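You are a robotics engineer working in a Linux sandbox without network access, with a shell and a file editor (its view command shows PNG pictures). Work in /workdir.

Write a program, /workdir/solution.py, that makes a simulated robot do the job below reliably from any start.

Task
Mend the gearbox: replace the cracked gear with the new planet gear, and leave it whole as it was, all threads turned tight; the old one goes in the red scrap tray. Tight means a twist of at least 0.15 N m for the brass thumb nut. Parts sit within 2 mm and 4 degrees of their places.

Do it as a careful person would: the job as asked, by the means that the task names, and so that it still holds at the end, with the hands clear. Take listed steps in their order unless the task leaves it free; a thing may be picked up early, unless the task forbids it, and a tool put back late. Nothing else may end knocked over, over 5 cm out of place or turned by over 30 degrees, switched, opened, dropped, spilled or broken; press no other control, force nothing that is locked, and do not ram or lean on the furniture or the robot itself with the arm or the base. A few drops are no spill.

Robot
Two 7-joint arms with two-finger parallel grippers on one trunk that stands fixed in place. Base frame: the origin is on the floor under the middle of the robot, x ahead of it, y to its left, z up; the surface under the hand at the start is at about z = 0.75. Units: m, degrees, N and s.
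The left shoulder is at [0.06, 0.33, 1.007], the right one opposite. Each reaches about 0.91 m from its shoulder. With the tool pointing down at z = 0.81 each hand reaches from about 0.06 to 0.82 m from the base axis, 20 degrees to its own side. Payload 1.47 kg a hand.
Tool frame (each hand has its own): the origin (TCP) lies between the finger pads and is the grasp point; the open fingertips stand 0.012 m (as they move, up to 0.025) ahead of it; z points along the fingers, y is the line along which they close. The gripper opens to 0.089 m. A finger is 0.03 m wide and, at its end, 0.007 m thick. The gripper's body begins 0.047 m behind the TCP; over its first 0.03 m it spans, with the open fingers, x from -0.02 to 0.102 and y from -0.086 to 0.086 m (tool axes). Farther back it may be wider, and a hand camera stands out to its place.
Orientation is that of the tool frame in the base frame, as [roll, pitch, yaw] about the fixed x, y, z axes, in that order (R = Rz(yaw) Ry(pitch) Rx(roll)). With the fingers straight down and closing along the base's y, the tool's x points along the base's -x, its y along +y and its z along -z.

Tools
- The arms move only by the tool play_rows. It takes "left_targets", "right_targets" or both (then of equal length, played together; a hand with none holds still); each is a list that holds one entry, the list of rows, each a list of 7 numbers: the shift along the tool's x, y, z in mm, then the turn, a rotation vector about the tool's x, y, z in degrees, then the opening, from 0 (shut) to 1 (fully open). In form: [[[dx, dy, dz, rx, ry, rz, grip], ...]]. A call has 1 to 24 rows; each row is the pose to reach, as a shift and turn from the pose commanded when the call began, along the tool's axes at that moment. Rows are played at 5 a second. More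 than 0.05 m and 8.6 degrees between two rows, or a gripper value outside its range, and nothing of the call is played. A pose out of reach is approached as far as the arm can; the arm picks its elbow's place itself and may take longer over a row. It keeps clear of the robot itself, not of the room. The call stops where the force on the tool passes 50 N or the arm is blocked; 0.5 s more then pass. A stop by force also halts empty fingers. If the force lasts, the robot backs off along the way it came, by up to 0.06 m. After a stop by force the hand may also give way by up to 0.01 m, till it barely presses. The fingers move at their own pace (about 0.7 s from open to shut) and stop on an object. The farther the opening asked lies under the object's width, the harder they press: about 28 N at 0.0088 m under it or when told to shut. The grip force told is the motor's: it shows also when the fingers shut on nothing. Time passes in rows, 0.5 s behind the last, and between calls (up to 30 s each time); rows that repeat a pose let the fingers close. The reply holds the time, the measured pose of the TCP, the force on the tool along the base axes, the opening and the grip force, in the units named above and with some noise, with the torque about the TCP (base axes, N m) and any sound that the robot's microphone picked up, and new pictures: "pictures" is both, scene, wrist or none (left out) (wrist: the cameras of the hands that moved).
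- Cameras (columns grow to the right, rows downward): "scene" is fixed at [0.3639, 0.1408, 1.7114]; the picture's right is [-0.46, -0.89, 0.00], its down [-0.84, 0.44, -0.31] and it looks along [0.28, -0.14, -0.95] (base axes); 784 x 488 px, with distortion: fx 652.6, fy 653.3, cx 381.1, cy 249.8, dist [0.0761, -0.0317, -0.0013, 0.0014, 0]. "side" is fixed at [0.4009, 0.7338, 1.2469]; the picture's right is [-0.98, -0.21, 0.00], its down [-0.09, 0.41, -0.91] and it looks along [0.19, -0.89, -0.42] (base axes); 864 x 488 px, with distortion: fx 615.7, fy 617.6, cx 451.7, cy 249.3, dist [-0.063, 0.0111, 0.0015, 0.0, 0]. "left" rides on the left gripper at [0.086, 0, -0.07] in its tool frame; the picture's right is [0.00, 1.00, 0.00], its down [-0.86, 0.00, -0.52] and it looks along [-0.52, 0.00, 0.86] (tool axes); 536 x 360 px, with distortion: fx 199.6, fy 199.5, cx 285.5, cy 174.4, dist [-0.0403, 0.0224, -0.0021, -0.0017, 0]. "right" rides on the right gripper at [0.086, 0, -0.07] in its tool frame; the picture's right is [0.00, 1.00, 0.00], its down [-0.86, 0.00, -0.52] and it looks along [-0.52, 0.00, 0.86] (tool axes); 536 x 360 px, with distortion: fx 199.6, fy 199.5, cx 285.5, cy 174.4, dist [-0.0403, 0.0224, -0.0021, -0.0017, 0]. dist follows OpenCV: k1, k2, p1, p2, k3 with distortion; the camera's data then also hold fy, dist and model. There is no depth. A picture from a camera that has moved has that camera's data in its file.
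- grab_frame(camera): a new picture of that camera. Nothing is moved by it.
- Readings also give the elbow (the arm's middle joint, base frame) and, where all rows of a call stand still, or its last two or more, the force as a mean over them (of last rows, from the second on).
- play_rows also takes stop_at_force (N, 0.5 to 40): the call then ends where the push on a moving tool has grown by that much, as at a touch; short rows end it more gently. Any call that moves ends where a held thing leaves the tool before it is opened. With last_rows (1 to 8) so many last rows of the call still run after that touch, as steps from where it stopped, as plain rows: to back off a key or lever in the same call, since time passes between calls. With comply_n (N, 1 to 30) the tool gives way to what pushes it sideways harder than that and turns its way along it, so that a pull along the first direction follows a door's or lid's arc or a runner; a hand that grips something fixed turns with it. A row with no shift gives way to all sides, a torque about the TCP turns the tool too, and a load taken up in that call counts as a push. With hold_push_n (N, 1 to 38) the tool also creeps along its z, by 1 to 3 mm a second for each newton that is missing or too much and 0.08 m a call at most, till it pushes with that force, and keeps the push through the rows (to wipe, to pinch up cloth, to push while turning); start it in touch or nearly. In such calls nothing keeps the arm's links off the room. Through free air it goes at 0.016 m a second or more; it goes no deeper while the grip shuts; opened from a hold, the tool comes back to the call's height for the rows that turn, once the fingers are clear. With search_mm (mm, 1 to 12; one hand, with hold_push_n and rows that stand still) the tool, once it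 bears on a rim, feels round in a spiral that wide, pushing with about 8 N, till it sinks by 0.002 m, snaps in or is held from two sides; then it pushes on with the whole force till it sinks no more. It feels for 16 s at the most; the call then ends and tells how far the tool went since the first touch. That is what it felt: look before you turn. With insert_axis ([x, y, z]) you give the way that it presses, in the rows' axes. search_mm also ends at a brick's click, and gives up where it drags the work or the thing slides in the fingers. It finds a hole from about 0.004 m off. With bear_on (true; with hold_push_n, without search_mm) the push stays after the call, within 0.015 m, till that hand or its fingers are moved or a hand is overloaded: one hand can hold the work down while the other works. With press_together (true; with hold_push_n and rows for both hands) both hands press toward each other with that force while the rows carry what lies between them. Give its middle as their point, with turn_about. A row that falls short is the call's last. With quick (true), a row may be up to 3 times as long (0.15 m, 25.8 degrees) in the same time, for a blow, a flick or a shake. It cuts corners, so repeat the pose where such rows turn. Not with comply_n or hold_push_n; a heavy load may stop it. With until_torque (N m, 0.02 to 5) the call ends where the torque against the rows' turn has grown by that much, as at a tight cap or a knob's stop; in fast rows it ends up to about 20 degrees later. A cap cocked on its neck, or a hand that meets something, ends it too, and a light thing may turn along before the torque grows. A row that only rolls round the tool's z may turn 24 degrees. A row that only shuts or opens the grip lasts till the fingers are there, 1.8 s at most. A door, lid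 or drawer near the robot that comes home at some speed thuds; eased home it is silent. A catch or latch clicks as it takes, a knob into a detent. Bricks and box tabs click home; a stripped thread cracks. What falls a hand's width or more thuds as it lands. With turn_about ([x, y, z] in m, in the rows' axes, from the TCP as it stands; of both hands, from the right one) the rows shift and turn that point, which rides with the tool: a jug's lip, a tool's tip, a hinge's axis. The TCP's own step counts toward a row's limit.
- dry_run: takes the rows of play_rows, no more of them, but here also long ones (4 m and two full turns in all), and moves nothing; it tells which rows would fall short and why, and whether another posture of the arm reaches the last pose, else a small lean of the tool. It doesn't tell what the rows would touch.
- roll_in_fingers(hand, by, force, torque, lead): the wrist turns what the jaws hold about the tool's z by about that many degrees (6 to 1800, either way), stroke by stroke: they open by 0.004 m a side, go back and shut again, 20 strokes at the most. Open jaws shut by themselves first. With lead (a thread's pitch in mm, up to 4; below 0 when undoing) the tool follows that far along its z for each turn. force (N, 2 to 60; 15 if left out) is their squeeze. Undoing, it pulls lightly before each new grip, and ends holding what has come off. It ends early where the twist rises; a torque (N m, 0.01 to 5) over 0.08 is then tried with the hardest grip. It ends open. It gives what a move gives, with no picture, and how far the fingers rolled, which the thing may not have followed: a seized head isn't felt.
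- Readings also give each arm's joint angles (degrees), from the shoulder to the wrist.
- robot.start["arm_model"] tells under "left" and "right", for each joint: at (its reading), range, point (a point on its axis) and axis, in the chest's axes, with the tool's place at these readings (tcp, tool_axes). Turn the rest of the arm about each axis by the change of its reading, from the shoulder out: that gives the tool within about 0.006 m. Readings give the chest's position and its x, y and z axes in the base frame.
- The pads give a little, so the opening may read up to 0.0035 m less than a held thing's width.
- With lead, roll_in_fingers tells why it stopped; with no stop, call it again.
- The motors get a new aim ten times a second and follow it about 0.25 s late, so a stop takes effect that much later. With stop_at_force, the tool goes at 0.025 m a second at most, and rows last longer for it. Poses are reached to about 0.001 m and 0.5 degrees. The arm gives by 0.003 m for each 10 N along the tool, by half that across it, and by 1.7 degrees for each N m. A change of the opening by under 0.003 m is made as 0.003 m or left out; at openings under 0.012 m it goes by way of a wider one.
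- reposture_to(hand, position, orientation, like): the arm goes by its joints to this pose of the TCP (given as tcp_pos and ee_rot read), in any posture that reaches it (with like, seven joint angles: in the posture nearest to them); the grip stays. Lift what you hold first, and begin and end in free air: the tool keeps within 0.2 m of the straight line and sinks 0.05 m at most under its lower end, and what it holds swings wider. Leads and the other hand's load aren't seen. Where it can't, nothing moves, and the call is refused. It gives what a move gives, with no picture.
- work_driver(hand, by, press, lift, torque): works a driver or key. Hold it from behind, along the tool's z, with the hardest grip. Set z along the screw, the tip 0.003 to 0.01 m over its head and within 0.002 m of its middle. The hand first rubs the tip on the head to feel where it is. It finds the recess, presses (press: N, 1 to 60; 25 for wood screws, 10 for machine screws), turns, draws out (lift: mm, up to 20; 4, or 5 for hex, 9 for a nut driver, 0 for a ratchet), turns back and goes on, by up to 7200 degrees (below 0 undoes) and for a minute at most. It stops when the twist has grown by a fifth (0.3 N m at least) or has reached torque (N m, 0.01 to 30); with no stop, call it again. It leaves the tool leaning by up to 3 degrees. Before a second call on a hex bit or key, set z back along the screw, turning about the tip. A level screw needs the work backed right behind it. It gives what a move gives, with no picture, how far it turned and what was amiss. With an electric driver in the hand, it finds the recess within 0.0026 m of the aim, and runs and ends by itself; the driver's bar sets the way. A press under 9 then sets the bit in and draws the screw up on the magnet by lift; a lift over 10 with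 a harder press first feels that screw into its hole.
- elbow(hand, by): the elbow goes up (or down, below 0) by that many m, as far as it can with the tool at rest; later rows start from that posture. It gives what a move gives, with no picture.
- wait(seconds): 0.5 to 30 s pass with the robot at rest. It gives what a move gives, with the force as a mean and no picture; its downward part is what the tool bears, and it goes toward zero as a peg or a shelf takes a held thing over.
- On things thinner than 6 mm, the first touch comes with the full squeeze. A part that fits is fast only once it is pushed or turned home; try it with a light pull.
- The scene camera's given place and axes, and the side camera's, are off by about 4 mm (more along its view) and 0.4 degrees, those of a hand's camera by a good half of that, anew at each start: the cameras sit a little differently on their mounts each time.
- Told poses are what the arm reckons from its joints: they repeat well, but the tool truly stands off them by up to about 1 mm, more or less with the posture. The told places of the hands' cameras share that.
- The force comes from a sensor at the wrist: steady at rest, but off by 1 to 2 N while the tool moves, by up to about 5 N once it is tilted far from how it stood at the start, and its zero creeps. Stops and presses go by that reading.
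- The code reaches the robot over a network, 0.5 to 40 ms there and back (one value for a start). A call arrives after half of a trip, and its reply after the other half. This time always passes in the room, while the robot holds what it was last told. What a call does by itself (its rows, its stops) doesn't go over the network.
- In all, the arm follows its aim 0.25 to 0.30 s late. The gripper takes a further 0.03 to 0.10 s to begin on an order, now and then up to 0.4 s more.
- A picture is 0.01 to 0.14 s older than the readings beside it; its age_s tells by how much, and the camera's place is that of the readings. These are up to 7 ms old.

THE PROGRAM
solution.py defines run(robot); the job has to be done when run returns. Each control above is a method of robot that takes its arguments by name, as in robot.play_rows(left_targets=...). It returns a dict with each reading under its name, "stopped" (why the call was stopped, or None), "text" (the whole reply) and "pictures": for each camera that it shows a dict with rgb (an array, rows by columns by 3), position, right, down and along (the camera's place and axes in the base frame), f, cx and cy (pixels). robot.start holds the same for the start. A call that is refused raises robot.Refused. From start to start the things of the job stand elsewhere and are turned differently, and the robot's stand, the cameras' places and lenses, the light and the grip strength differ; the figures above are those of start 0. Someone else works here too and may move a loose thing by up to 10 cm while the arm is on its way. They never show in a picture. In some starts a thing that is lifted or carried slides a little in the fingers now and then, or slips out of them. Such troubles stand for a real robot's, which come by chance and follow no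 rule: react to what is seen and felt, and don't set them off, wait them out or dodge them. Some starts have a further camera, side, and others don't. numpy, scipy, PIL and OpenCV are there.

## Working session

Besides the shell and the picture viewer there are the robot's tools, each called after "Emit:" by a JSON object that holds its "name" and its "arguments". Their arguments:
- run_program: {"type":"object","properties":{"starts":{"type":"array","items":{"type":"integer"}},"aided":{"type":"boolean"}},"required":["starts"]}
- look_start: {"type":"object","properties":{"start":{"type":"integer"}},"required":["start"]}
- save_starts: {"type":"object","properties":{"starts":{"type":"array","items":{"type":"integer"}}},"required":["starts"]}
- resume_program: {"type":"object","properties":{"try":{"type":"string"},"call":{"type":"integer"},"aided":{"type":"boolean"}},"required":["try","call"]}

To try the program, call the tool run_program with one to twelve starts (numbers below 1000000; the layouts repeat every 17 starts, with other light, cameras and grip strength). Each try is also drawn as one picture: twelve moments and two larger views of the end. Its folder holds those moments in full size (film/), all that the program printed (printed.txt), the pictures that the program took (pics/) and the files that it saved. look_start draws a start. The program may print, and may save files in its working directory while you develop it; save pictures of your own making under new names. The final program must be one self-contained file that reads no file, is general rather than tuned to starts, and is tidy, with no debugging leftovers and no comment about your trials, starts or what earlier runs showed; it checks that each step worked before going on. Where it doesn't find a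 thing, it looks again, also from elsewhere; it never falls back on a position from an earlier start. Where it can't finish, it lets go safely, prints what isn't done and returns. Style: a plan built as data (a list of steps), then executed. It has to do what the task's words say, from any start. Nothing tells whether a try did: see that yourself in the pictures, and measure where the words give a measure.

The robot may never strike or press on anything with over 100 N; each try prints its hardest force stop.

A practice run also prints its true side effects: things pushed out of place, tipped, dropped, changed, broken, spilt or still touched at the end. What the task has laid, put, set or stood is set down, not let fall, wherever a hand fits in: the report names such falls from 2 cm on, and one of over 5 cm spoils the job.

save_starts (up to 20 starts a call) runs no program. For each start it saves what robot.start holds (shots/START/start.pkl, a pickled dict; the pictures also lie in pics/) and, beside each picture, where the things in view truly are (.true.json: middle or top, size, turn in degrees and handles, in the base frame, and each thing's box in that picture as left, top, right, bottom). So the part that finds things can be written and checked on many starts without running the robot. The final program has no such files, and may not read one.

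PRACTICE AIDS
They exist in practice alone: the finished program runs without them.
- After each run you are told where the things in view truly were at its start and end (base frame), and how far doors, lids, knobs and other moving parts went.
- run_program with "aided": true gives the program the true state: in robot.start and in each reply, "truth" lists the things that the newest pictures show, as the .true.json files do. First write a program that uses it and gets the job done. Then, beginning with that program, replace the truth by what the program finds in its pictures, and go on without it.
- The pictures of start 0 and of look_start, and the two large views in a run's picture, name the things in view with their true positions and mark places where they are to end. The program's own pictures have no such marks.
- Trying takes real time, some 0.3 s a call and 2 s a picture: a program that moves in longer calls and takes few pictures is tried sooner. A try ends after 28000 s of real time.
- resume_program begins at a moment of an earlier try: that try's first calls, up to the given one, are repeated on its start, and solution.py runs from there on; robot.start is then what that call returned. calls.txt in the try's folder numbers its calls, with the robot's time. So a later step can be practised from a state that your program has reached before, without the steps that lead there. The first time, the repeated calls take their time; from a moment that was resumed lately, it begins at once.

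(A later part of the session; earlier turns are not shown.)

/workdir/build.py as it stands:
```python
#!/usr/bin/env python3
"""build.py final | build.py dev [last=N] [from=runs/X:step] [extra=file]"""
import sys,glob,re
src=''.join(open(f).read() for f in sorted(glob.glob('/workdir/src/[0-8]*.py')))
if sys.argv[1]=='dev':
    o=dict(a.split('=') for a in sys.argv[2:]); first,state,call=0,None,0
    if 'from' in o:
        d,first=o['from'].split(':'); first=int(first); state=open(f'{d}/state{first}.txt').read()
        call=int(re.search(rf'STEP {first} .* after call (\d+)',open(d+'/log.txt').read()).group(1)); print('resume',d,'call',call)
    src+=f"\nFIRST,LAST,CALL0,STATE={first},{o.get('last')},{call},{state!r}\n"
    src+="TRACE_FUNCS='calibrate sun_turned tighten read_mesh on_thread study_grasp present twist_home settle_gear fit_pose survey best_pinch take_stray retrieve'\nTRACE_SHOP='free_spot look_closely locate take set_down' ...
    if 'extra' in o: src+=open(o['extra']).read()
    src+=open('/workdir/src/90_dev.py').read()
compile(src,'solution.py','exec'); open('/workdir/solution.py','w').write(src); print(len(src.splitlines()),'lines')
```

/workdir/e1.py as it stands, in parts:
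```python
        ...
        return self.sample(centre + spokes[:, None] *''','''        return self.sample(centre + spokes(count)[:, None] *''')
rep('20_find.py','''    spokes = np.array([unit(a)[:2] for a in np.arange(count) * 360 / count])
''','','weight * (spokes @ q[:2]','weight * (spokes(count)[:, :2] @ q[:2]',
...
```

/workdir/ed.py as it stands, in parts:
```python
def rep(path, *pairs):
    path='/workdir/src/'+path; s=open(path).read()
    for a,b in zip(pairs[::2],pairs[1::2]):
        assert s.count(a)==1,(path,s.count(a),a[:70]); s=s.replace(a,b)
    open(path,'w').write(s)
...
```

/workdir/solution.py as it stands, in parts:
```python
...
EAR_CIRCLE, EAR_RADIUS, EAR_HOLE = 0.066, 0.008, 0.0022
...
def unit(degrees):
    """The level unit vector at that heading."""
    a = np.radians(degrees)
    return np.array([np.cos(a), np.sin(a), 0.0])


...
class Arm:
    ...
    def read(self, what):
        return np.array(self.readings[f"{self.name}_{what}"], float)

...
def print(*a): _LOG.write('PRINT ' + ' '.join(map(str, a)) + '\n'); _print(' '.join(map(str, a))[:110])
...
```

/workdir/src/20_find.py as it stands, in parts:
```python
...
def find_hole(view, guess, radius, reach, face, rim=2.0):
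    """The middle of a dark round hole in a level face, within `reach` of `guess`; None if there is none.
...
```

```bash
cd /workdir && cat src/50_bench.py
```

```text
# ---------------------------------------------------------------- the bench and what stands on it

Grip = namedtuple("Grip", "cost arm tip yaw lean")
LEANS = (0, 5, 10, 15)


class Workshop:
    """Both arms and all that is known about the gearbox, the loose parts and the room around them."""
    MAP_HALF, MAP_STEP = 0.32, 0.002

    def __init__(self, robot):
        self.robot = robot
        readings = dict(robot.start)
        self.arms = [Arm(robot, name, readings) for name in ("left", "right")]
        self.main = self.arms[0]
        self.centre = None              # on the bench, under the middle of the gearbox
        self.turn = self.ears = 0.0     # headings of the first stud, and of the ring gear's ears as they were found
        self.gap = None                 # number of the pin whose gear is cracked
        self.nuts = [Nut(f"the {which} nut", BRASS) for which in ("first", "second", "third")]
        self.cover, self.tray = Cover("the cover", BLUE), Tray("the scrap tray", RED)
        self.new_gear, self.old_gear = Gear("the new gear", ORANGE), Gear("the cracked gear", PALE)
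        self.parts = [self.cover, *self.nuts, self.tray, self.new_gear, self.old_gear]
        self.grid = self.bare = self.clutter = None
        self.kept = {}                  # bench places set aside for parts

    def stud(self, number, height):
        return studs_of(self.centre + UP * height, self.turn)[number]

    @property
    def ceiling(self):
        """Height at which the fingertips, and what they hold, pass over everything."""
        return self.centre[2] + NUT_TOP + 0.02

    def use(self, arm):
        for other in self.arms:
            if other is not arm:
                other.park()
        return arm

    def fixed_view(self):
        return View(self.robot.grab_frame(camera="scene")["pictures"]["scene"])

    # room for the hand

    def bodies(self, but, step):
        """The paint and the surface points of the gearbox's pieces, and of all parts but one."""
        pins = [(STUD_CIRCLE, self.turn + 120 * k) for k in range(3)]
        planets = [pin for k, pin in enumerate(pins) if k != self.gap]
        pieces = {
            None: [Drum(MOTOR_RADIUS, 0, PLATE_LOW), Drum(PLATE_RADIUS, PLATE_LOW, PLATE_TOP),
                   *[Drum(PIN_RADIUS, PLATE_TOP, PIN_TOP, 0, *pin) for pin in pins],
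                   *[Drum(STUD_RADIUS, PLATE_TOP, STUD_TOP, 0, *pin) for pin in pins]],
            GREEN: [Drum(RING_RADIUS, PLATE_TOP, RING_TOP, RING_WALL),
                    Drum(RING_WALL, PLATE_TOP, PLATE_TOP + TEETH_HEIGHT, RING_INNER),
                    *[Drum(EAR_RADIUS, PLATE_TOP, RING_TOP, 0, EAR_CIRCLE, self.ears + side) for side in (0, 180)]],
            BRASS: [Drum(SUN_RADIUS, PLATE_TOP, PLATE_TOP + TEETH_HEIGHT), Drum(SUN_HUB, PLATE_TOP, RING_TOP)],
            ORANGE: [Drum(d.radius, PLATE_TOP + d.low, PLATE_TOP + d.high, 0, *pin) for pin in planets for d in Gear.drums],
        }
        return ([(paint, self.centre + surface(tuple(drums), step)) for paint, drums in pieces.items()]
                + [(p.paint, p.points(step)) for p in self.parts if p.place is not None and p is not but])

    def obstacles(self, but=None, step=0.004):
        return np.vstack([points for _, points in self.bodies(but, step)])

    def hidden(self, eye, points):
        """Which points the gearbox hides from a camera at `eye`."""
        behind = False
        for height in np.linspace(PLATE_TOP - 0.008, COVER_TOP, 4):
            share = (eye[2] - self.centre[2] - height) / (eye[2] - points[..., 2:])
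            behind |= np.linalg.norm((eye + share * (points - eye) - self.centre)[..., :2], axis=-1) < PLATE_RADIUS + 0.004
        return behind

    def pose_cost(self, arm, tip, yaw, lean, opening, obstacles, wanted=0.012):
        """How awkward a pose down among the parts is; infinite if the hand cannot take it."""
        if not (arm.reaches(tip, yaw, lean) and arm.reaches(tip + UP * 0.025, yaw, lean)):
            return np.inf
        gap = hand_gaps(obstacles, tip, yaw, lean, opening).min()
        if gap <= wanted / 12:
            return np.inf
        near = self.grid[::4, ::4][self.clutter[::4, ::4]]
        near = near[np.linalg.norm((near - tip)[:, :2], axis=1) < 0.14 + abs(lean) / 250]
        heights = (0.03, 0.1, 0.2) if abs(lean) > 17 else (0.1,)
        crowded = sum((hand_gaps(near + UP * z, tip, yaw, lean, opening) < 0.01).sum() for z in heights)
        return 2000 * max(wanted - gap, 0) + 0.5 * crowded

    def opening(self, arm, part):
        return part.opening + part.slack * (arm is not self.main)

    def best_grip(self, arm, part, lean):
        """The cheapest way for this arm to get down to a part with this lean, or None."""
        obstacles, grips = self.obstacles(but=part), []
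        for yaw, tip, cost in part.grips():
            cost += lean + self.pose_cost(arm, tip + UP * part.ledge, yaw, lean, self.opening(arm, part), obstacles)
            cost += abs(arm.swing(tip, yaw) - (arm.swing(arm.tip, arm.yaw) if arm.held else part.swing)) / 50
            cost += 4 * self.hidden(eye_over(at(tip + 0.02 * unit(yaw), self.ceiling), yaw), tip - 0.02 * unit(yaw))
            grips.append(Grip(cost, arm, tip, yaw, lean))
        return min((grip for grip in grips if grip.cost < np.inf), key=lambda grip: grip.cost, default=None)

    def any_grip(self, part):
        """A level grip of the main hand if there is one, else the cheapest of all, or None."""
        others = (self.best_grip(arm, part, lean) for arm in self.arms for lean in LEANS)
        return self.best_grip(self.main, part, 0) or min(
            filter(None, others), key=lambda grip: grip.cost + 10 * (grip.arm is not self.main), default=None)

    def free_spot(self, part, near, suits):
        """A bare place for the part, close to `near`, of which `suits` approves; None if there is none."""
        room = cv2.distanceTransform(self.bare.astype(np.uint8), cv2.DIST_L2, 5) * self.MAP_STEP
        spots = self.grid[::5, ::5][room[::5, ::5] > part.radius + 0.006]
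        others = [(p.place, p.radius) for p in self.parts if p is not part and p.place is not None and not p.fitted]
        others += [(place, p.radius) for p, place in self.kept.items() if p is not part] + [(self.centre, PLATE_RADIUS + 0.015)]
        for margin in (0.03, 0.015):
            for spot in sorted(spots, key=lambda s: apart(s, near)):
                if all(apart(spot, place) > radius + part.radius + margin for place, radius in others) and suits(spot):
                    return spot
        return None

    def easy(self, arm, part, spot):
        """Whether the arm has room to spare for taking the part up from that spot."""
        yaw = arm.yaw_at(spot, 30)
        tip = spot + UP * part.ledge + part.grip_circle * unit(yaw)
        return (arm.reaches(at(tip + 0.02 * unit(yaw), self.ceiling), yaw)
                and self.pose_cost(arm, tip, yaw, 0, part.opening, self.obstacles(but=part)) < 1)

    def put_cost(self, arm, spot, yaw, obstacles):
        """How awkward it is to put the part in the hand down; one that cannot be righted at once needs room for more turns."""
        lean = arm.held.put_lean(arm.upright, arm.leans)
        leans = {lean, *arm.leans} if arm is self.main and lean != arm.upright else {lean}
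        opening = max(arm.held.opening, (arm.span + 0.01) / arm.STROKE)
        return sum(self.pose_cost(arm, arm.tip_over(spot, yaw, lean), yaw, lean, opening, obstacles) for lean in leans)

    # looking

    def overviews(self, arm):
        """Pictures of the bench from high up, from one side of the gearbox after another."""
        for ahead, across in [(0.03, 0.0), (-0.1, -0.11), (-0.22, 0.0), (-0.1, 0.11), (0.03, 0.16), (0.0, -0.2)]:
            under = self.centre + [ahead, across * arm.side, 0.22]
            yaw = arm.yaw_at(under, 30)
            self.use(arm).opening = 1.0
            arm.travel(under + 0.086 * unit(yaw), yaw)
            yield arm.look()

    def map_bench(self, views):
        """Find the bare bench: the wide patches without edges that reach the robot's side of the gearbox."""
        seen = self.bare = False
        for view in views:
            plan = view.plan(self.centre, self.MAP_HALF, self.MAP_STEP)
            clear = plan.seen & view.clear(plan.points) & ~self.hidden(view.place, plan.points)
            light = np.log(cv2.GaussianBlur(plan.rgb, (0, 0), 1.0) + 15)
            smooth = clear & (morph(light, cv2.MORPH_GRADIENT, 1, cv2.MORPH_RECT).max(-1) < 0.11)
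            _, labels, stats, _ = cv2.connectedComponentsWithStats(smooth.astype(np.uint8), connectivity=4)
            wide = (stats[:, cv2.CC_STAT_AREA] > 0.008 / self.MAP_STEP ** 2) & (stats[:, cv2.CC_STAT_LEFT] < 0.6 * len(labels))
            self.grid, self.bare, seen = plan.points, self.bare | (smooth & wide[labels]), seen | clear
        self.clutter = morph((seen & ~self.bare).astype(np.uint8), cv2.MORPH_OPEN, 4, cv2.MORPH_RECT) > 0

    def beyond(self, place, radius):
        """The part of the bench's map outside a circle."""
        return np.linalg.norm((self.grid - place)[..., :2], axis=-1) > radius

    def before_clutter(self, eye, points):
        """Which points a camera at `eye` sees against things that are no part of the job."""
        share = (eye[2] - self.centre[2]) / (eye[2] - points[..., 2:]).clip(0.001)
        cells = ((eye + share * (points - eye) - self.grid[0, 0]) / self.MAP_STEP).clip(0, len(self.grid) - 1).astype(int)
        return self.clutter[cells[..., 1], cells[..., 0]]

    def hints(self, part, view):
        """Places on the bench where a picture may show the part, other than those of the nuts and gears that are known."""
        others = [p for p in (*self.nuts, self.new_gear, self.old_gear) if p is not part and part is not self.tray]
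        taken = [p.place for p in others if p.place is not None]
        return [hint for hint in part.hints(view, self.centre, 0.35)
                if np.linalg.norm((self.grid[self.bare] - hint)[:, :2], axis=1).min() < 0.06
                and not self.hidden(view.place, hint + UP * part.height) and all(apart(hint, p) > 0.015 for p in taken)]

    def look_closely(self, part, guess):
        """Measure a part near a guess, with the hand that would take it. Returns the picture and whether it was there."""
        known, part.place = part.place, at(guess, self.centre[2])
        nearest = min(self.arms, key=lambda arm: apart(arm.shoulder, guess))
        _, arm, tip, yaw, lean = self.any_grip(part) or Grip(0, nearest, part.place, nearest.yaw_at(guess, 30), 0)
        guess, part.place = part.place, known
        self.use(arm).opening = max(part.opening, 0.4)
        for ahead in (0.02, -0.03):
            arm.travel(at(tip + ahead * unit(yaw), self.ceiling), yaw, lean)
            view = arm.look()
            found = part.measure(view, guess, 0.018)
            if found:
                part.place, part.turn = found
                break
        return view, found is not None

    def locate(self, part):
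        """Find a loose part afresh: where it was last, else wherever a wider picture hints at it. Returns a close picture."""
        last, tried = part.place, []
        first, found = self.look_closely(part, last)
        if found:
            return first

        def pictures():
            yield first
            yield from islice(self.overviews(self.main), 6 if part is self.tray else 2)

        for view in pictures():
            for hint in sorted(self.hints(part, view), key=lambda h: apart(h, last)):
                if apart(hint, last) < 0.14 and all(apart(hint, other) > 0.015 for other in tried):
                    tried.append(hint)
                    close, found = self.look_closely(part, hint)
                    if found:
                        return close
        part.astray = part is not self.tray
        raise Again(f"{part.name} is not where it was")

    # handling parts on the bench

    def passing_height(self, arm):
        """Height of the fingertips at which the part in the hand just clears the gearbox."""
        hanging = max(np.linalg.norm(arm.shape[:, ::2], axis=1).max(), 0.015) if arm.held.astray else max(arm.offset[2], 0.004)
        return self.obstacles(but=arm.held)[:, 2].max() + 0.008 + hanging

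    def take(self, part, grip):
        """Take a part off the bench: feel for what lies beside the grip, and shut the fingers just above that."""
        _, arm, tip, yaw, lean = grip
        ledge = tip + UP * (part.ledge + 0.015 * np.sin(np.radians(lean)))
        self.use(arm).opening = self.opening(arm, part)
        arm.travel(at(ledge, self.ceiling), yaw, lean)
        arm.lower(ledge + UP * 0.005, yaw, lean)
        if arm.touch(ledge - UP * 0.006, yaw, lean):
            part.place = at(part.place, arm.lowest - part.ledge)
            ledge = at(ledge, arm.tip[2])
        arm.move(ledge + UP * part.clearance, yaw, lean)
        arm.seize(part)
        overhang = EAR_CIRCLE + EAR_RADIUS + part.radius - apart(part.place, self.centre)
        if overhang > 0:    # it may reach under the gearbox, and must come out before it goes up
            arm.move(arm.tip + UP * 0.018)
            arm.move(arm.tip + (overhang + 0.003) * unit(heading(part.place - self.centre)), step=0.01, stop_at_force=6)

    def set_down(self, arm, spot):
        """Put the part in the hand down, as upright as can be, with a yaw that leaves the hand room and needs little roll."""
        part, lean = arm.held, arm.held.put_lean(arm.upright, arm.leans)
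        obstacles, swing = self.obstacles(but=part), arm.swing(arm.tip, arm.yaw)
        costs = {yaw: self.put_cost(arm, spot, yaw, obstacles) for yaw in range(0, 360, 5)}
        yaw = min(costs, key=lambda yaw: costs[yaw] + abs(arm.swing(spot, yaw) - swing) / 30)
        if costs[yaw] == np.inf:
            raise Again(f"the {arm.name} hand has no room to put {part.name} down")
        tip = arm.tip_over(spot, yaw, lean)
        arm.travel(at(tip, self.passing_height(arm)), yaw, lean)
        if costs[yaw] < 8 and not part.astray:
            arm.move(tip + UP * 0.03, yaw, lean)
        try:
            arm.lower(tip + UP * (0.025 if part.astray else 0.008), yaw, lean)
        except Again:
            self.bare &= self.beyond(spot, 0.02)
            raise
        if not arm.touch(at(tip, spot[2] - 0.006), yaw, lean):
            raise Again(f"{part.name} met nothing to stand on")
        arm.release()
        arm.rise(self.ceiling)

    def put_aside(self, arm, takers=()):
        """Put the part in the hand on a free place nearby, from which the main arm and `takers` can take it."""
        part, obstacles = arm.held, self.obstacles(but=arm.held)

        def suits(spot):
            yaws = (arm.yaw_at(spot, swing) for swing in (30, 180, 135, 225, 90, 270))
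            return (all(self.easy(taker, part, spot) for taker in (self.main, *takers))
                    and any(self.put_cost(arm, spot, yaw, obstacles) < 3 for yaw in yaws))

        way_out = self.centre + 0.08 * unit(heading(arm.tip - self.centre)) + [-0.05, 0, 0]
        spot = self.free_spot(part, self.kept.get(part, way_out), suits)
        if spot is None:
            raise Halt(f"there is no room to put {part.name} down")
        self.set_down(arm, spot)

    def fetch(self, part):
        """Get a loose part into the main hand, held level; what lies too far off is first brought nearer."""
        if part.astray:
            raise (Trapped if part.covered else Halt)(f"no hand can get at {part.name}")
        for _ in range(3):
            self.locate(part)
            grip = self.any_grip(part)
            if grip is None:
                part.astray = True
                break
            self.take(part, grip)
            if grip.arm is self.main and grip.lean == 0:
                return
            self.put_aside(grip.arm)
        raise Again(f"{part.name} is hard to get at")
```

```bash
cd /workdir && cat src/55_stray.py src/56_retrieve.py
```

```text
# ---------------------------------------------------------------- finding a part that has fallen

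def votes_for(paint, view, rgb, size):
    """How each pixel speaks for (up to 1) or against (down to -1) a part of that paint, with a radius of `size` pixels."""
    hue, saturation, value = cv2.split(cv2.cvtColor(rgb / 255, cv2.COLOR_RGB2HSV))
    if paint == PALE:
        grey = rgb.mean(-1) * (saturation < 0.3) + 1
        ground = cv2.blur(morph(grey, cv2.MORPH_OPEN, 1.3 * size), (int(size),) * 2).clip(view.bench_grey)
        return morph(np.where(grey > 1, (6 * np.log(grey / ground) - 1).clip(-0.4, 1), -1), cv2.MORPH_CLOSE, 0.2 * size)
    tint = saturation * (3 - 2 * abs(wrap(hue - paint[0])) / paint[1]).clip(0, 1) * (value > 0.06)
    ground = cv2.medianBlur((255 * tint.clip(0, 1)).astype(np.uint8), 2 * int(2.5 * size) + 1) / 255
    votes = (8 * ((tint - ground) / (0.7 - ground).clip(0.2) - 0.25)).clip(-1, 1)
    if paint == BLUE:
        return votes
    glare = glaring(rgb) * (cv2.blur(rgb.min(-1), (int(5 * size),) * 2) < 170)
    halo = (6 * cv2.GaussianBlur(1.0 * (rgb.min(-1) > 235), (0, 0), 0.4 * size)).clip(0, 1)
    return glare + (1 - glare) * votes * (1 - halo)


class Sight:
    """What one picture says about a part near `centre`, on a grid of cells square to the line of sight."""

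    def __init__(self, shop, view, centre, half, cell, part, bodies, fine=3):
        along = centre - view.place
        right = np.cross(view.axes[:, 1], along)
        self.axes = np.array([v / np.linalg.norm(v) for v in (right, np.cross(along, right), along)]).T
        self.eye, self.scale, self.size = view.place, np.linalg.norm(along) / cell, 2 * int(half / cell)
        ticks = ((np.arange(self.size * fine) + 0.5) / fine - self.size / 2) * cell
        points = centre + np.stack(np.meshgrid(ticks, ticks), -1) @ self.axes[:, :2].T
        rgb, seen = view.sample(points)

        def in_cells(image):
            image = (image * seen * view.clear(points)).astype(np.float32)
            return np.pad(cv2.resize(image, (self.size,) * 2, interpolation=cv2.INTER_AREA)[1:-1, 1:-1], 1).ravel()

        bore = part.bore / cell * fine
        darker = morph(cv2.GaussianBlur(brightness(rgb), (0, 0), 0.4 * bore), cv2.MORPH_BLACKHAT, 1.7 * bore)
        self.spots = in_cells(np.tanh(2 * darker) - 0.4)
        votes = votes_for(part.paint, view, rgb, part.radius / cell * fine)
        self.votes = in_cells(np.minimum(votes, ~shop.before_clutter(view.place, points)))
        self.depth = np.full(self.size ** 2, np.inf)
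        for paint, body in bodies:
            cells, _, depth = self.cells(body)
            np.minimum.at(self.depth, cells, depth)
            if paint in (part.paint, PALE):
                self.votes[cells] = self.votes[cells].clip(max=0)

    def cells(self, points):
        """The cell in which each point lies, whether no known body hides it, and its depth."""
        x, y, depth = np.moveaxis((points - self.eye) @ self.axes, -1, 0)
        column, row = ((v / depth * self.scale + self.size / 2).clip(0, self.size - 1).astype(int) for v in (x, y))
        cells = row * self.size + column
        return cells, depth < self.depth[cells] + 0.002, depth

    def blobs(self, points, radius):
        """How much the picture has a patch of the part's paint, of a radius in cells, at each point."""
        paint = self.votes.clip(0).reshape(self.size, self.size)
        patches = cv2.GaussianBlur(paint, (0, 0), 0.5 * radius) - cv2.GaussianBlur(paint, (0, 0), 1.5 * radius)
        cells, visible, _ = self.cells(points)
        return patches.ravel()[cells] * visible

    def outlines(self, clouds):
        """For each cloud of points, the sum of the votes of the cells in which it would show."""
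        cells, visible, _ = self.cells(clouds)
        covered = np.zeros((len(clouds), self.size ** 2), np.float32)
        np.put_along_axis(covered, cells * visible, 1, axis=1)
        return covered @ self.votes

    def bores(self, mouths):
        """For each pair of ends of a bore, how well a dark spot shows at the one that faces the camera."""
        cells, visible, depth = self.cells(mouths)
        facing = (depth[:, ::-1] - depth) / np.linalg.norm(mouths[0, 0] - mouths[0, 1])
        return (self.spots[cells] * visible * (2 * facing - 0.4).clip(0, 1)).sum(1)


def likely_places(shop, part, views, near):
    """Where, on the bench round `near` or on the gearbox, the pictures agree on a patch of the part's paint."""
    cell, ticks = 0.0025, np.arange(-0.25, 0.25, 0.004)
    points = shop.centre + np.stack(np.meshgrid(ticks, ticks, np.arange(0.008, 0.105, 0.008)), -1).reshape(-1, 3)
    on_gearbox = points[np.linalg.norm((points - shop.centre)[:, :2], axis=1) < PLATE_RADIUS + 0.7 * part.radius]
    on_bench = points[points[:, 2] < shop.centre[2] + part.radius + 0.006] + at(near - shop.centre, 0)
    points, bodies = np.vstack([on_gearbox, on_bench]), shop.bodies(part, 0.0012)
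    sights = (Sight(shop, view, at(near, shop.centre[2]), 0.3, cell, part, bodies, fine=1) for view in views)
    score = sum(sight.blobs(points, part.radius / cell) for sight in sights)
    for _ in range(4):
        best = points[np.argmax(score)]
        score[np.linalg.norm(points - best, axis=1) < 1.5 * part.radius] = -np.inf
        yield best


def fit_pose(shop, part, views, guess):
    """The resting pose near `guess` that best fits the pictures: how well it does, the part's place, and its rotation."""
    bulk, cell, half = part.drums[0], 0.0009 + 0.04 * part.radius, 1.4 * part.radius + 0.015
    middle, size = UP * (bulk.low + bulk.high) / 2, 2 * int(half / cell)
    shape, mouths = surface(part.drums, cell) - middle, np.outer([0, part.height], UP) - middle
    face, bodies = surface((bulk._replace(low=0, high=0),), cell), shop.bodies(part, 0.75 * cell)
    sights = [Sight(shop, view, guess, half, cell, part, bodies) for view in views]
    area = np.pi * (bulk.radius ** 2 - bulk.inner ** 2) / cell ** 2

    def voxels(points):
        return tuple(np.moveaxis(((points - guess) / cell + size / 2).clip(0, size - 1).astype(int), -1, 0))

    solid, around = np.zeros((size,) * 3, bool), np.vstack([points for _, points in bodies])
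    if part.seat is not None:
        beside_seat = np.linalg.norm((around - part.seat)[:, :2], axis=1) > part.radius
        around = around[beside_seat | (around[:, 2] < part.seat[2] - 0.001)]
    solid[voxels(around)] = True
    solid = np.pad(solid[1:-1, 1:-1, 1:-1], 1)

    def merit(poses, weight=1.0):
        """A pose is a place, a rotation vector, and a number for how much blur thickens the outline.

        What faces upward is lit best, and of a pale part little else shows.
        """
        places, axes = poses[:, None, :3], Rotation.from_rotvec(poses[:, 3:6]).as_matrix().transpose(0, 2, 1)
        growth = 1 + cell * (0.7 * np.tanh(poses[:, 6:, None]) - 0.4) / [bulk.radius, bulk.radius, (bulk.high - bulk.low) / 2]
        clouds, thick = places + shape @ axes, places + (shape * growth) @ axes + UP * 0.0012
        seen = np.mean([sight.outlines(thick) / area + 0.4 * sight.bores(places + mouths @ axes) for sight in sights], 0)
        if part.paint == PALE:
            upward = axes[:, 2, 2]
            top = places + (face * growth + np.sign(upward)[:, None, None] * (UP * bulk.high - middle)) @ axes
            seen += 0.35 * abs(upward) * np.mean([sight.outlines(top) / area for sight in sights], 0)
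        low = clouds[..., 2].min(1)
        sunk, raised = (shop.centre[2] - 0.002 - low).clip(0), (low - guess[2] + part.height / 2) / part.radius
        return seen - 100 * sunk - 0.11 * weight * raised - 1.5 * solid[voxels(0.9 * clouds + 0.1 * places + UP * cell)].mean(1)

    random = np.random.default_rng(0)
    poses = np.hstack([np.tile(guess, (48, 1)), Rotation.from_quat(random.normal(size=(48, 4))).as_rotvec(), np.zeros((48, 1))])
    scores, steps = merit(poses), np.repeat([0.003 + 0.05 * part.radius, 0.45, 1.5], [3, 3, 1])
    for count, spread in enumerate(np.geomspace(1, 0.05, 48)):
        kept = np.argsort(-scores)[:48 >> count // 12]
        tries = np.tile(poses[kept], (192 // len(kept), 1)) + spread * steps * random.normal(size=(192, 7))
        poses, scores = np.vstack([poses[kept], tries]), np.concatenate([scores[kept], merit(tries)])
        best = scores.reshape(-1, len(kept)).argmax(0) * len(kept) + np.arange(len(kept))
        poses, scores = poses[best], scores[best]
    pose = poses[np.argmax(scores)]
    rotation = Rotation.from_rotvec(pose[3:6])
    return merit(pose[None], weight=0)[0], pose[:3] - rotation.apply(middle), rotation


def survey(shop, point):
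    """Pictures of a place from four sides; of one on the bench, from sides where the gearbox does not hide it."""
    arm, views, height = shop.use(shop.main), [], shop.ceiling + 0.01
    arm.opening, point = 1.0, np.minimum(point, shop.centre + [0.1, 1, 1])
    yaws = [arm.yaw_at(point, swing) for swing in range(30, 301, 15)]
    open_sides = [yaw for yaw in yaws if not shop.hidden(eye_over(at(point - 0.035 * unit(yaw), height), yaw), point)]
    if len(open_sides) > 3 and point[2] < shop.centre[2] + PLATE_LOW:
        yaws = open_sides
    for index in np.linspace(0, len(yaws) - 1, 4).round().astype(int)[::-1 if arm.swing(arm.tip, arm.yaw) > 180 else 1]:
        with suppress(Again):       # a picture from as far as the hand got serves as well
            arm.travel(at(point - 0.035 * unit(yaws[index]), height), yaws[index])
        views.append(arm.look())
    return views


def find_stray(shop, part):
    """Look for a fallen part, first where it was lost, and learn how it lies. Tells whether it was found.

    A faint likeness will do only if nothing better shows anywhere, and no cover is left to look under.
    """
    least, best = 0.3 if shop.cover.fitted else 0.2, None
    for near in [part.place, *(shop.centre + np.array([[-0.12, 0, 0], [0, 0.15, 0], [0.05, -0.15, 0], [-0.25, 0, 0]]))]:
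        views = survey(shop, near)
        fits = [fit_pose(shop, part, views, guess) for guess in likely_places(shop, part, views, near)]
        score, place, rotation = max(fits, key=lambda fit: fit[0])
        middle = place + rotation.apply(UP * part.height / 2)
        if score < 0.15:
            continue
        if score < 0.3 or apart(middle, near) > 0.02:
            views += survey(shop, middle)
        second_score, place, rotation = fit_pose(shop, part, views, middle)
        if max(score, second_score) > least:
            least, best = max(score, second_score), (place, rotation, views)
            if least > 0.3:
                break
    if best:
        place, rotation, views = best
        part.lay(place, rotation)
        part.confirm(views)
    return best is not None

# ---------------------------------------------------------------- picking it up again

Pinch = namedtuple("Pinch", "cost arm tip yaw lean width")


def holds(part):
    """Where the pads can meet a fallen part: along what line, with what yaw, over what width, how high up, and at what cost.

    Round pieces are taken across; a part on its edge may also be taken by its faces, though it cannot be righted so.
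    """
    for drum in part.handles():
        line = part.posed(drum.off * unit(drum.heading) + np.outer(np.linspace(drum.low, drum.high, 11), UP))
        for yaw in heading(part.axis) + np.arange(0, 360, 10):
            skew = abs(part.axis @ unit(yaw + 90))
            if skew < 0.75:
                width = 2 * drum.radius * np.sqrt(1 - skew ** 2) + skew * (drum.high - drum.low)
                yield line, yaw, width, drum.radius, 150 * skew ** 2 + 50 * drum.off
    bulk, slant = part.drums[0], part.axis[2]
    if abs(slant) < 0.5:
        upward = (UP - slant * part.axis) / np.sqrt(1 - slant ** 2)
        line = part.posed(UP * (bulk.low + bulk.high) / 2) + np.outer(bulk.radius - np.linspace(0, 0.008, 11), upward)
        for yaw in heading(part.axis) + np.array([90, 270]):
            yield line, yaw, bulk.high - bulk.low + 0.008 * abs(slant), bulk.radius, 300


def pinches(shop, arm, part):
    """All poses in which the pads get one of those holds, priced by how firm it is and by how far they can right the part."""
    shifts = np.array(list(product((0, -5, 5, -9, 9, -12, 12, -14, 14), [0], (-2, 0, 1.2, 2.5, 5, 8, 12)))) / 1000
    for line, yaw, width, radius, price in holds(part):
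        for lean in range(arm.leans[0], arm.leans[1] + 1, 5):
            upright = lean + part.tipped(yaw)
            axes, put = pointing_down(yaw, lean).as_matrix(), part.put_lean(upright, arm.leans)
            x, _, z = np.moveaxis((line - line[5]) @ axes - shifts[:, None], -1, 0)
            hold = ((abs(x) < 0.0147) & (z < -0.0005)).mean(1) * np.linalg.norm(line[-1] - line[0])
            corner = shifts[:, 2] * np.cos(np.radians(put)) + (0.015 + np.sign(put) * shifts[:, 0]) * abs(np.sin(np.radians(put)))
            drop, left = (corner - radius).clip(0) + (corner - part.radius).clip(0), abs(upright - put)
            cost = (price + 0.1 / hold.clip(0.001) + 700 * abs(shifts[:, 0]) + 1500 * drop + 0.1 * (abs(lean) + abs(put))
                    + 0.8 * left + 20 * (left > 106) + 12 * part.tried(yaw, lean) + 60 * (arm is not shop.main))
            tips = line[5] + shifts @ axes.T
            above = tips[:, 2] - 0.015 * abs(np.sin(np.radians(lean))) > shop.centre[2] + 0.001
            for k in np.flatnonzero(above & (hold > 0.003)):
                yield Pinch(cost[k], arm, tips[k], yaw, lean, width)


def best_pinch(shop, part, squeeze=0.0):
    """The best pinch for which the hand has room, with the width to which it opens; None if there is none.

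    With `squeeze`, the fingers count on that much more room than there seems to be.
    """
    own, best, least = part.points(0.002), None, np.inf
    obstacles, close = shop.obstacles(but=part), shop.obstacles(but=part, step=0.0015)
    close = close[np.linalg.norm(close - own.mean(0), axis=1) < part.radius + 0.03]
    options = [pinch for arm in shop.arms for pinch in pinches(shop, arm, part)]
    for cost, arm, tip, yaw, lean, width in sorted(options, key=lambda pinch: pinch.cost):
        if cost > least:
            break
        pose, tight = (tip, yaw, lean), (width + 0.002 - squeeze) / arm.STROKE
        for every in (101, 11, 1):
            room = hand_gaps(close[::every], *pose, tight).min(initial=0.013)
            total = cost + 2000 * (0.013 - room) + 0.04 / (room + 0.001) if room else np.inf
            if total >= least:
                break
        else:
            opening, back = tight + room / arm.STROKE, pointing_down(yaw, lean).apply(-UP)
            beside = own[(abs((own - tip) @ unit(yaw + 90)) > width / 2 + 0.003) | ((own - tip) @ back > 0.045)]
            if arm.reaches(*pose) and hand_gaps(beside, *pose, opening).min(initial=1) > 0.001 - squeeze / 5:
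                way = [tip, *(tip + 0.04 * back + UP * height for height in (0, 0.025, 0.05))]
                costs = [shop.pose_cost(arm, point, yaw, lean, opening, obstacles, wanted=0) for point in way]
                if total + max(costs) < least:
                    best, least = Pinch(cost, arm, tip, yaw, lean, max(opening * arm.STROKE, width + 0.002)), total + max(costs)
    return best


def take_stray(shop, part, pinch):
    """Go in along the fingers, shut them, and draw the part out: upward from the gearbox, backward from the bench."""
    _, arm, tip, yaw, lean, width = pinch
    back = pointing_down(yaw, lean).apply(-UP)
    shop.use(arm).opening = width / arm.STROKE
    arm.travel(at(tip + 0.04 * back, shop.ceiling + 0.02), yaw, lean)
    arm.lower(tip + 0.04 * back, yaw, lean)
    arm.move(tip + 0.008 * back, yaw, lean, step=0.01, stop_at_force=4)
    if arm.touch(tip, yaw, lean, force=3):
        arm.move(arm.tip + 0.001 * back, yaw, lean)
    arm.seize(part, 0.004, width - 0.001)
    if arm.move(arm.tip + 0.04 * (UP if tip[2] > shop.centre[2] + PLATE_TOP else back), yaw, lean, step=0.005, stop_at_force=12):
        arm.release()
        raise Again(f"{part.name} sticks")


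def settle_gear(shop, gear):
    """Feel how far a gear has slid down its pin; one that has not reached the plate is taken out again."""
    arm, (tip, yaw) = shop.use(shop.main), hub_grip(shop, gear)
    arm.opening = PIN_OPENING
    arm.travel(at(tip, shop.ceiling), yaw)
    if not arm.touch(tip - UP * 0.008, yaw):
        raise Again(f"{gear.name} is not on its pin")
    height = arm.lowest - TEETH_HEIGHT - gear.seat[2]
    leave_hub(shop, gear)
    if height < 0.002:
        gear.stand(gear.seat, fitted=True)
    else:
        gear.lay(gear.seat + UP * height, Rotation.identity())
        lift_out(shop, gear, tip + UP * height, yaw)
        shop.put_aside(arm)


def retrieve(shop, part):
    """See to a fallen part till it stands upright on the bench or is where it belongs; one out of reach stays astray."""
    for _ in range(12):
        if not find_stray(shop, part):
            part.covered = shop.cover.fitted
            if part.covered:
                return
            raise Halt(f"{part.name} is nowhere to be seen")
        upright = part.axis[2] > 0.94
        seated = part.seat is not None and apart(part.place, part.seat) < 0.003 and -0.008 < (part.place - part.seat)[2] < 0.0035
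        scrapped = shop.tray.place is not None and shop.tray.inside(part.points().mean(0))
        if isinstance(part, Gear) and part.on_pin():
            settle_gear(shop, part)
        elif upright and seated:
            part.stand(part.seat, fitted=True)
        elif scrapped and part is shop.old_gear and not (part.fallen and len(part.pinched) < 3 and best_pinch(shop, part)):
            part.stand(part.place)
        elif upright and part.place[2] < shop.centre[2] + 0.0035 and not scrapped and shop.any_grip(part):
            part.stand(at(part.place, shop.centre[2]))
        else:
            pinch = best_pinch(shop, part)
            if pinch is None and not shop.cover.fitted:
                pinch = best_pinch(shop, part, squeeze=0.004)
            if pinch is None:
                part.covered = shop.cover.fitted
                return
            part.pinched.append((pinch.yaw, pinch.lean, part.axis[2]))
            take_stray(shop, part, pinch)
            shop.put_aside(pinch.arm)
        if not part.astray:
            return
        clear_hands(shop)
    raise Halt(f"{part.name} does not stay upright")
```

```bash
cd /workdir && ./build.py final && python3 -m py_compile solution.py && awk 'length>130' solution.py | wc -l && grep -n "open(\|pickle\|_LOG\|truth\|imwrite\|dev_" solution.py; python3 -m pyflakes solution.py 2>&1 | head; cp solution.py cand_037.py; rm -rf src_v7; cp -r src src_v7
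```

```text
1993 lines
1
python3.13: No module named pyflakes
```

```bash
cd /workdir && awk 'length>130 {print FILENAME": "FNR": "length": "$0}' solution.py; python3 - <<'E'
import ast,re
s=open('solution.py').read(); t=ast.parse(s)
names=set()
for n in ast.walk(t):
    if isinstance(n,(ast.FunctionDef,ast.ClassDef)): names.add(n.name)
for n in t.body:
    if isinstance(n,ast.Assign):
        for x in ast.walk(n.targets[0]):
            if isinstance(x,ast.Name): names.add(x.id)
    if isinstance(n,(ast.Import,ast.ImportFrom)):
        for a in n.names: names.add(a.asname or a.name)
print([n for n in names if len(re.findall(r'\b'+n+r'\b',s))<2])
E
grep -n -i "start [0-9]\|trial\|earlier run\|runs\b\|layout\|todo\|debug" solution.py
```

```text
solution.py: 234: 131:     holes = [find_hole(view, top + EAR_CIRCLE * unit(rough + side), EAR_HOLE, 0.006, green) for view in views for side in (0, 180)]
[]
```

```bash
cd /workdir && python3 - <<'E'
from ed import rep
rep('20_find.py','''    holes = [find_hole(view, top + EAR_CIRCLE * unit(rough + side), EAR_HOLE, 0.006, green) for view in views for side in (0, 180)]
''','''    ears = [top + EAR_CIRCLE * unit(rough + side) for side in (0, 180)]
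    holes = [find_hole(view, ear, EAR_HOLE, 0.006, green) for view in views for ear in ears]
''')
E
./build.py final && python3 -m py_compile solution.py && awk 'length>130' solution.py | wc -l; cp solution.py cand_037.py; rm -rf src_v7; cp -r src src_v7; md5sum solution.py
```

```text
1994 lines
0
434439ccdcdefcbfe3d75fca7c0c3198  solution.py
```

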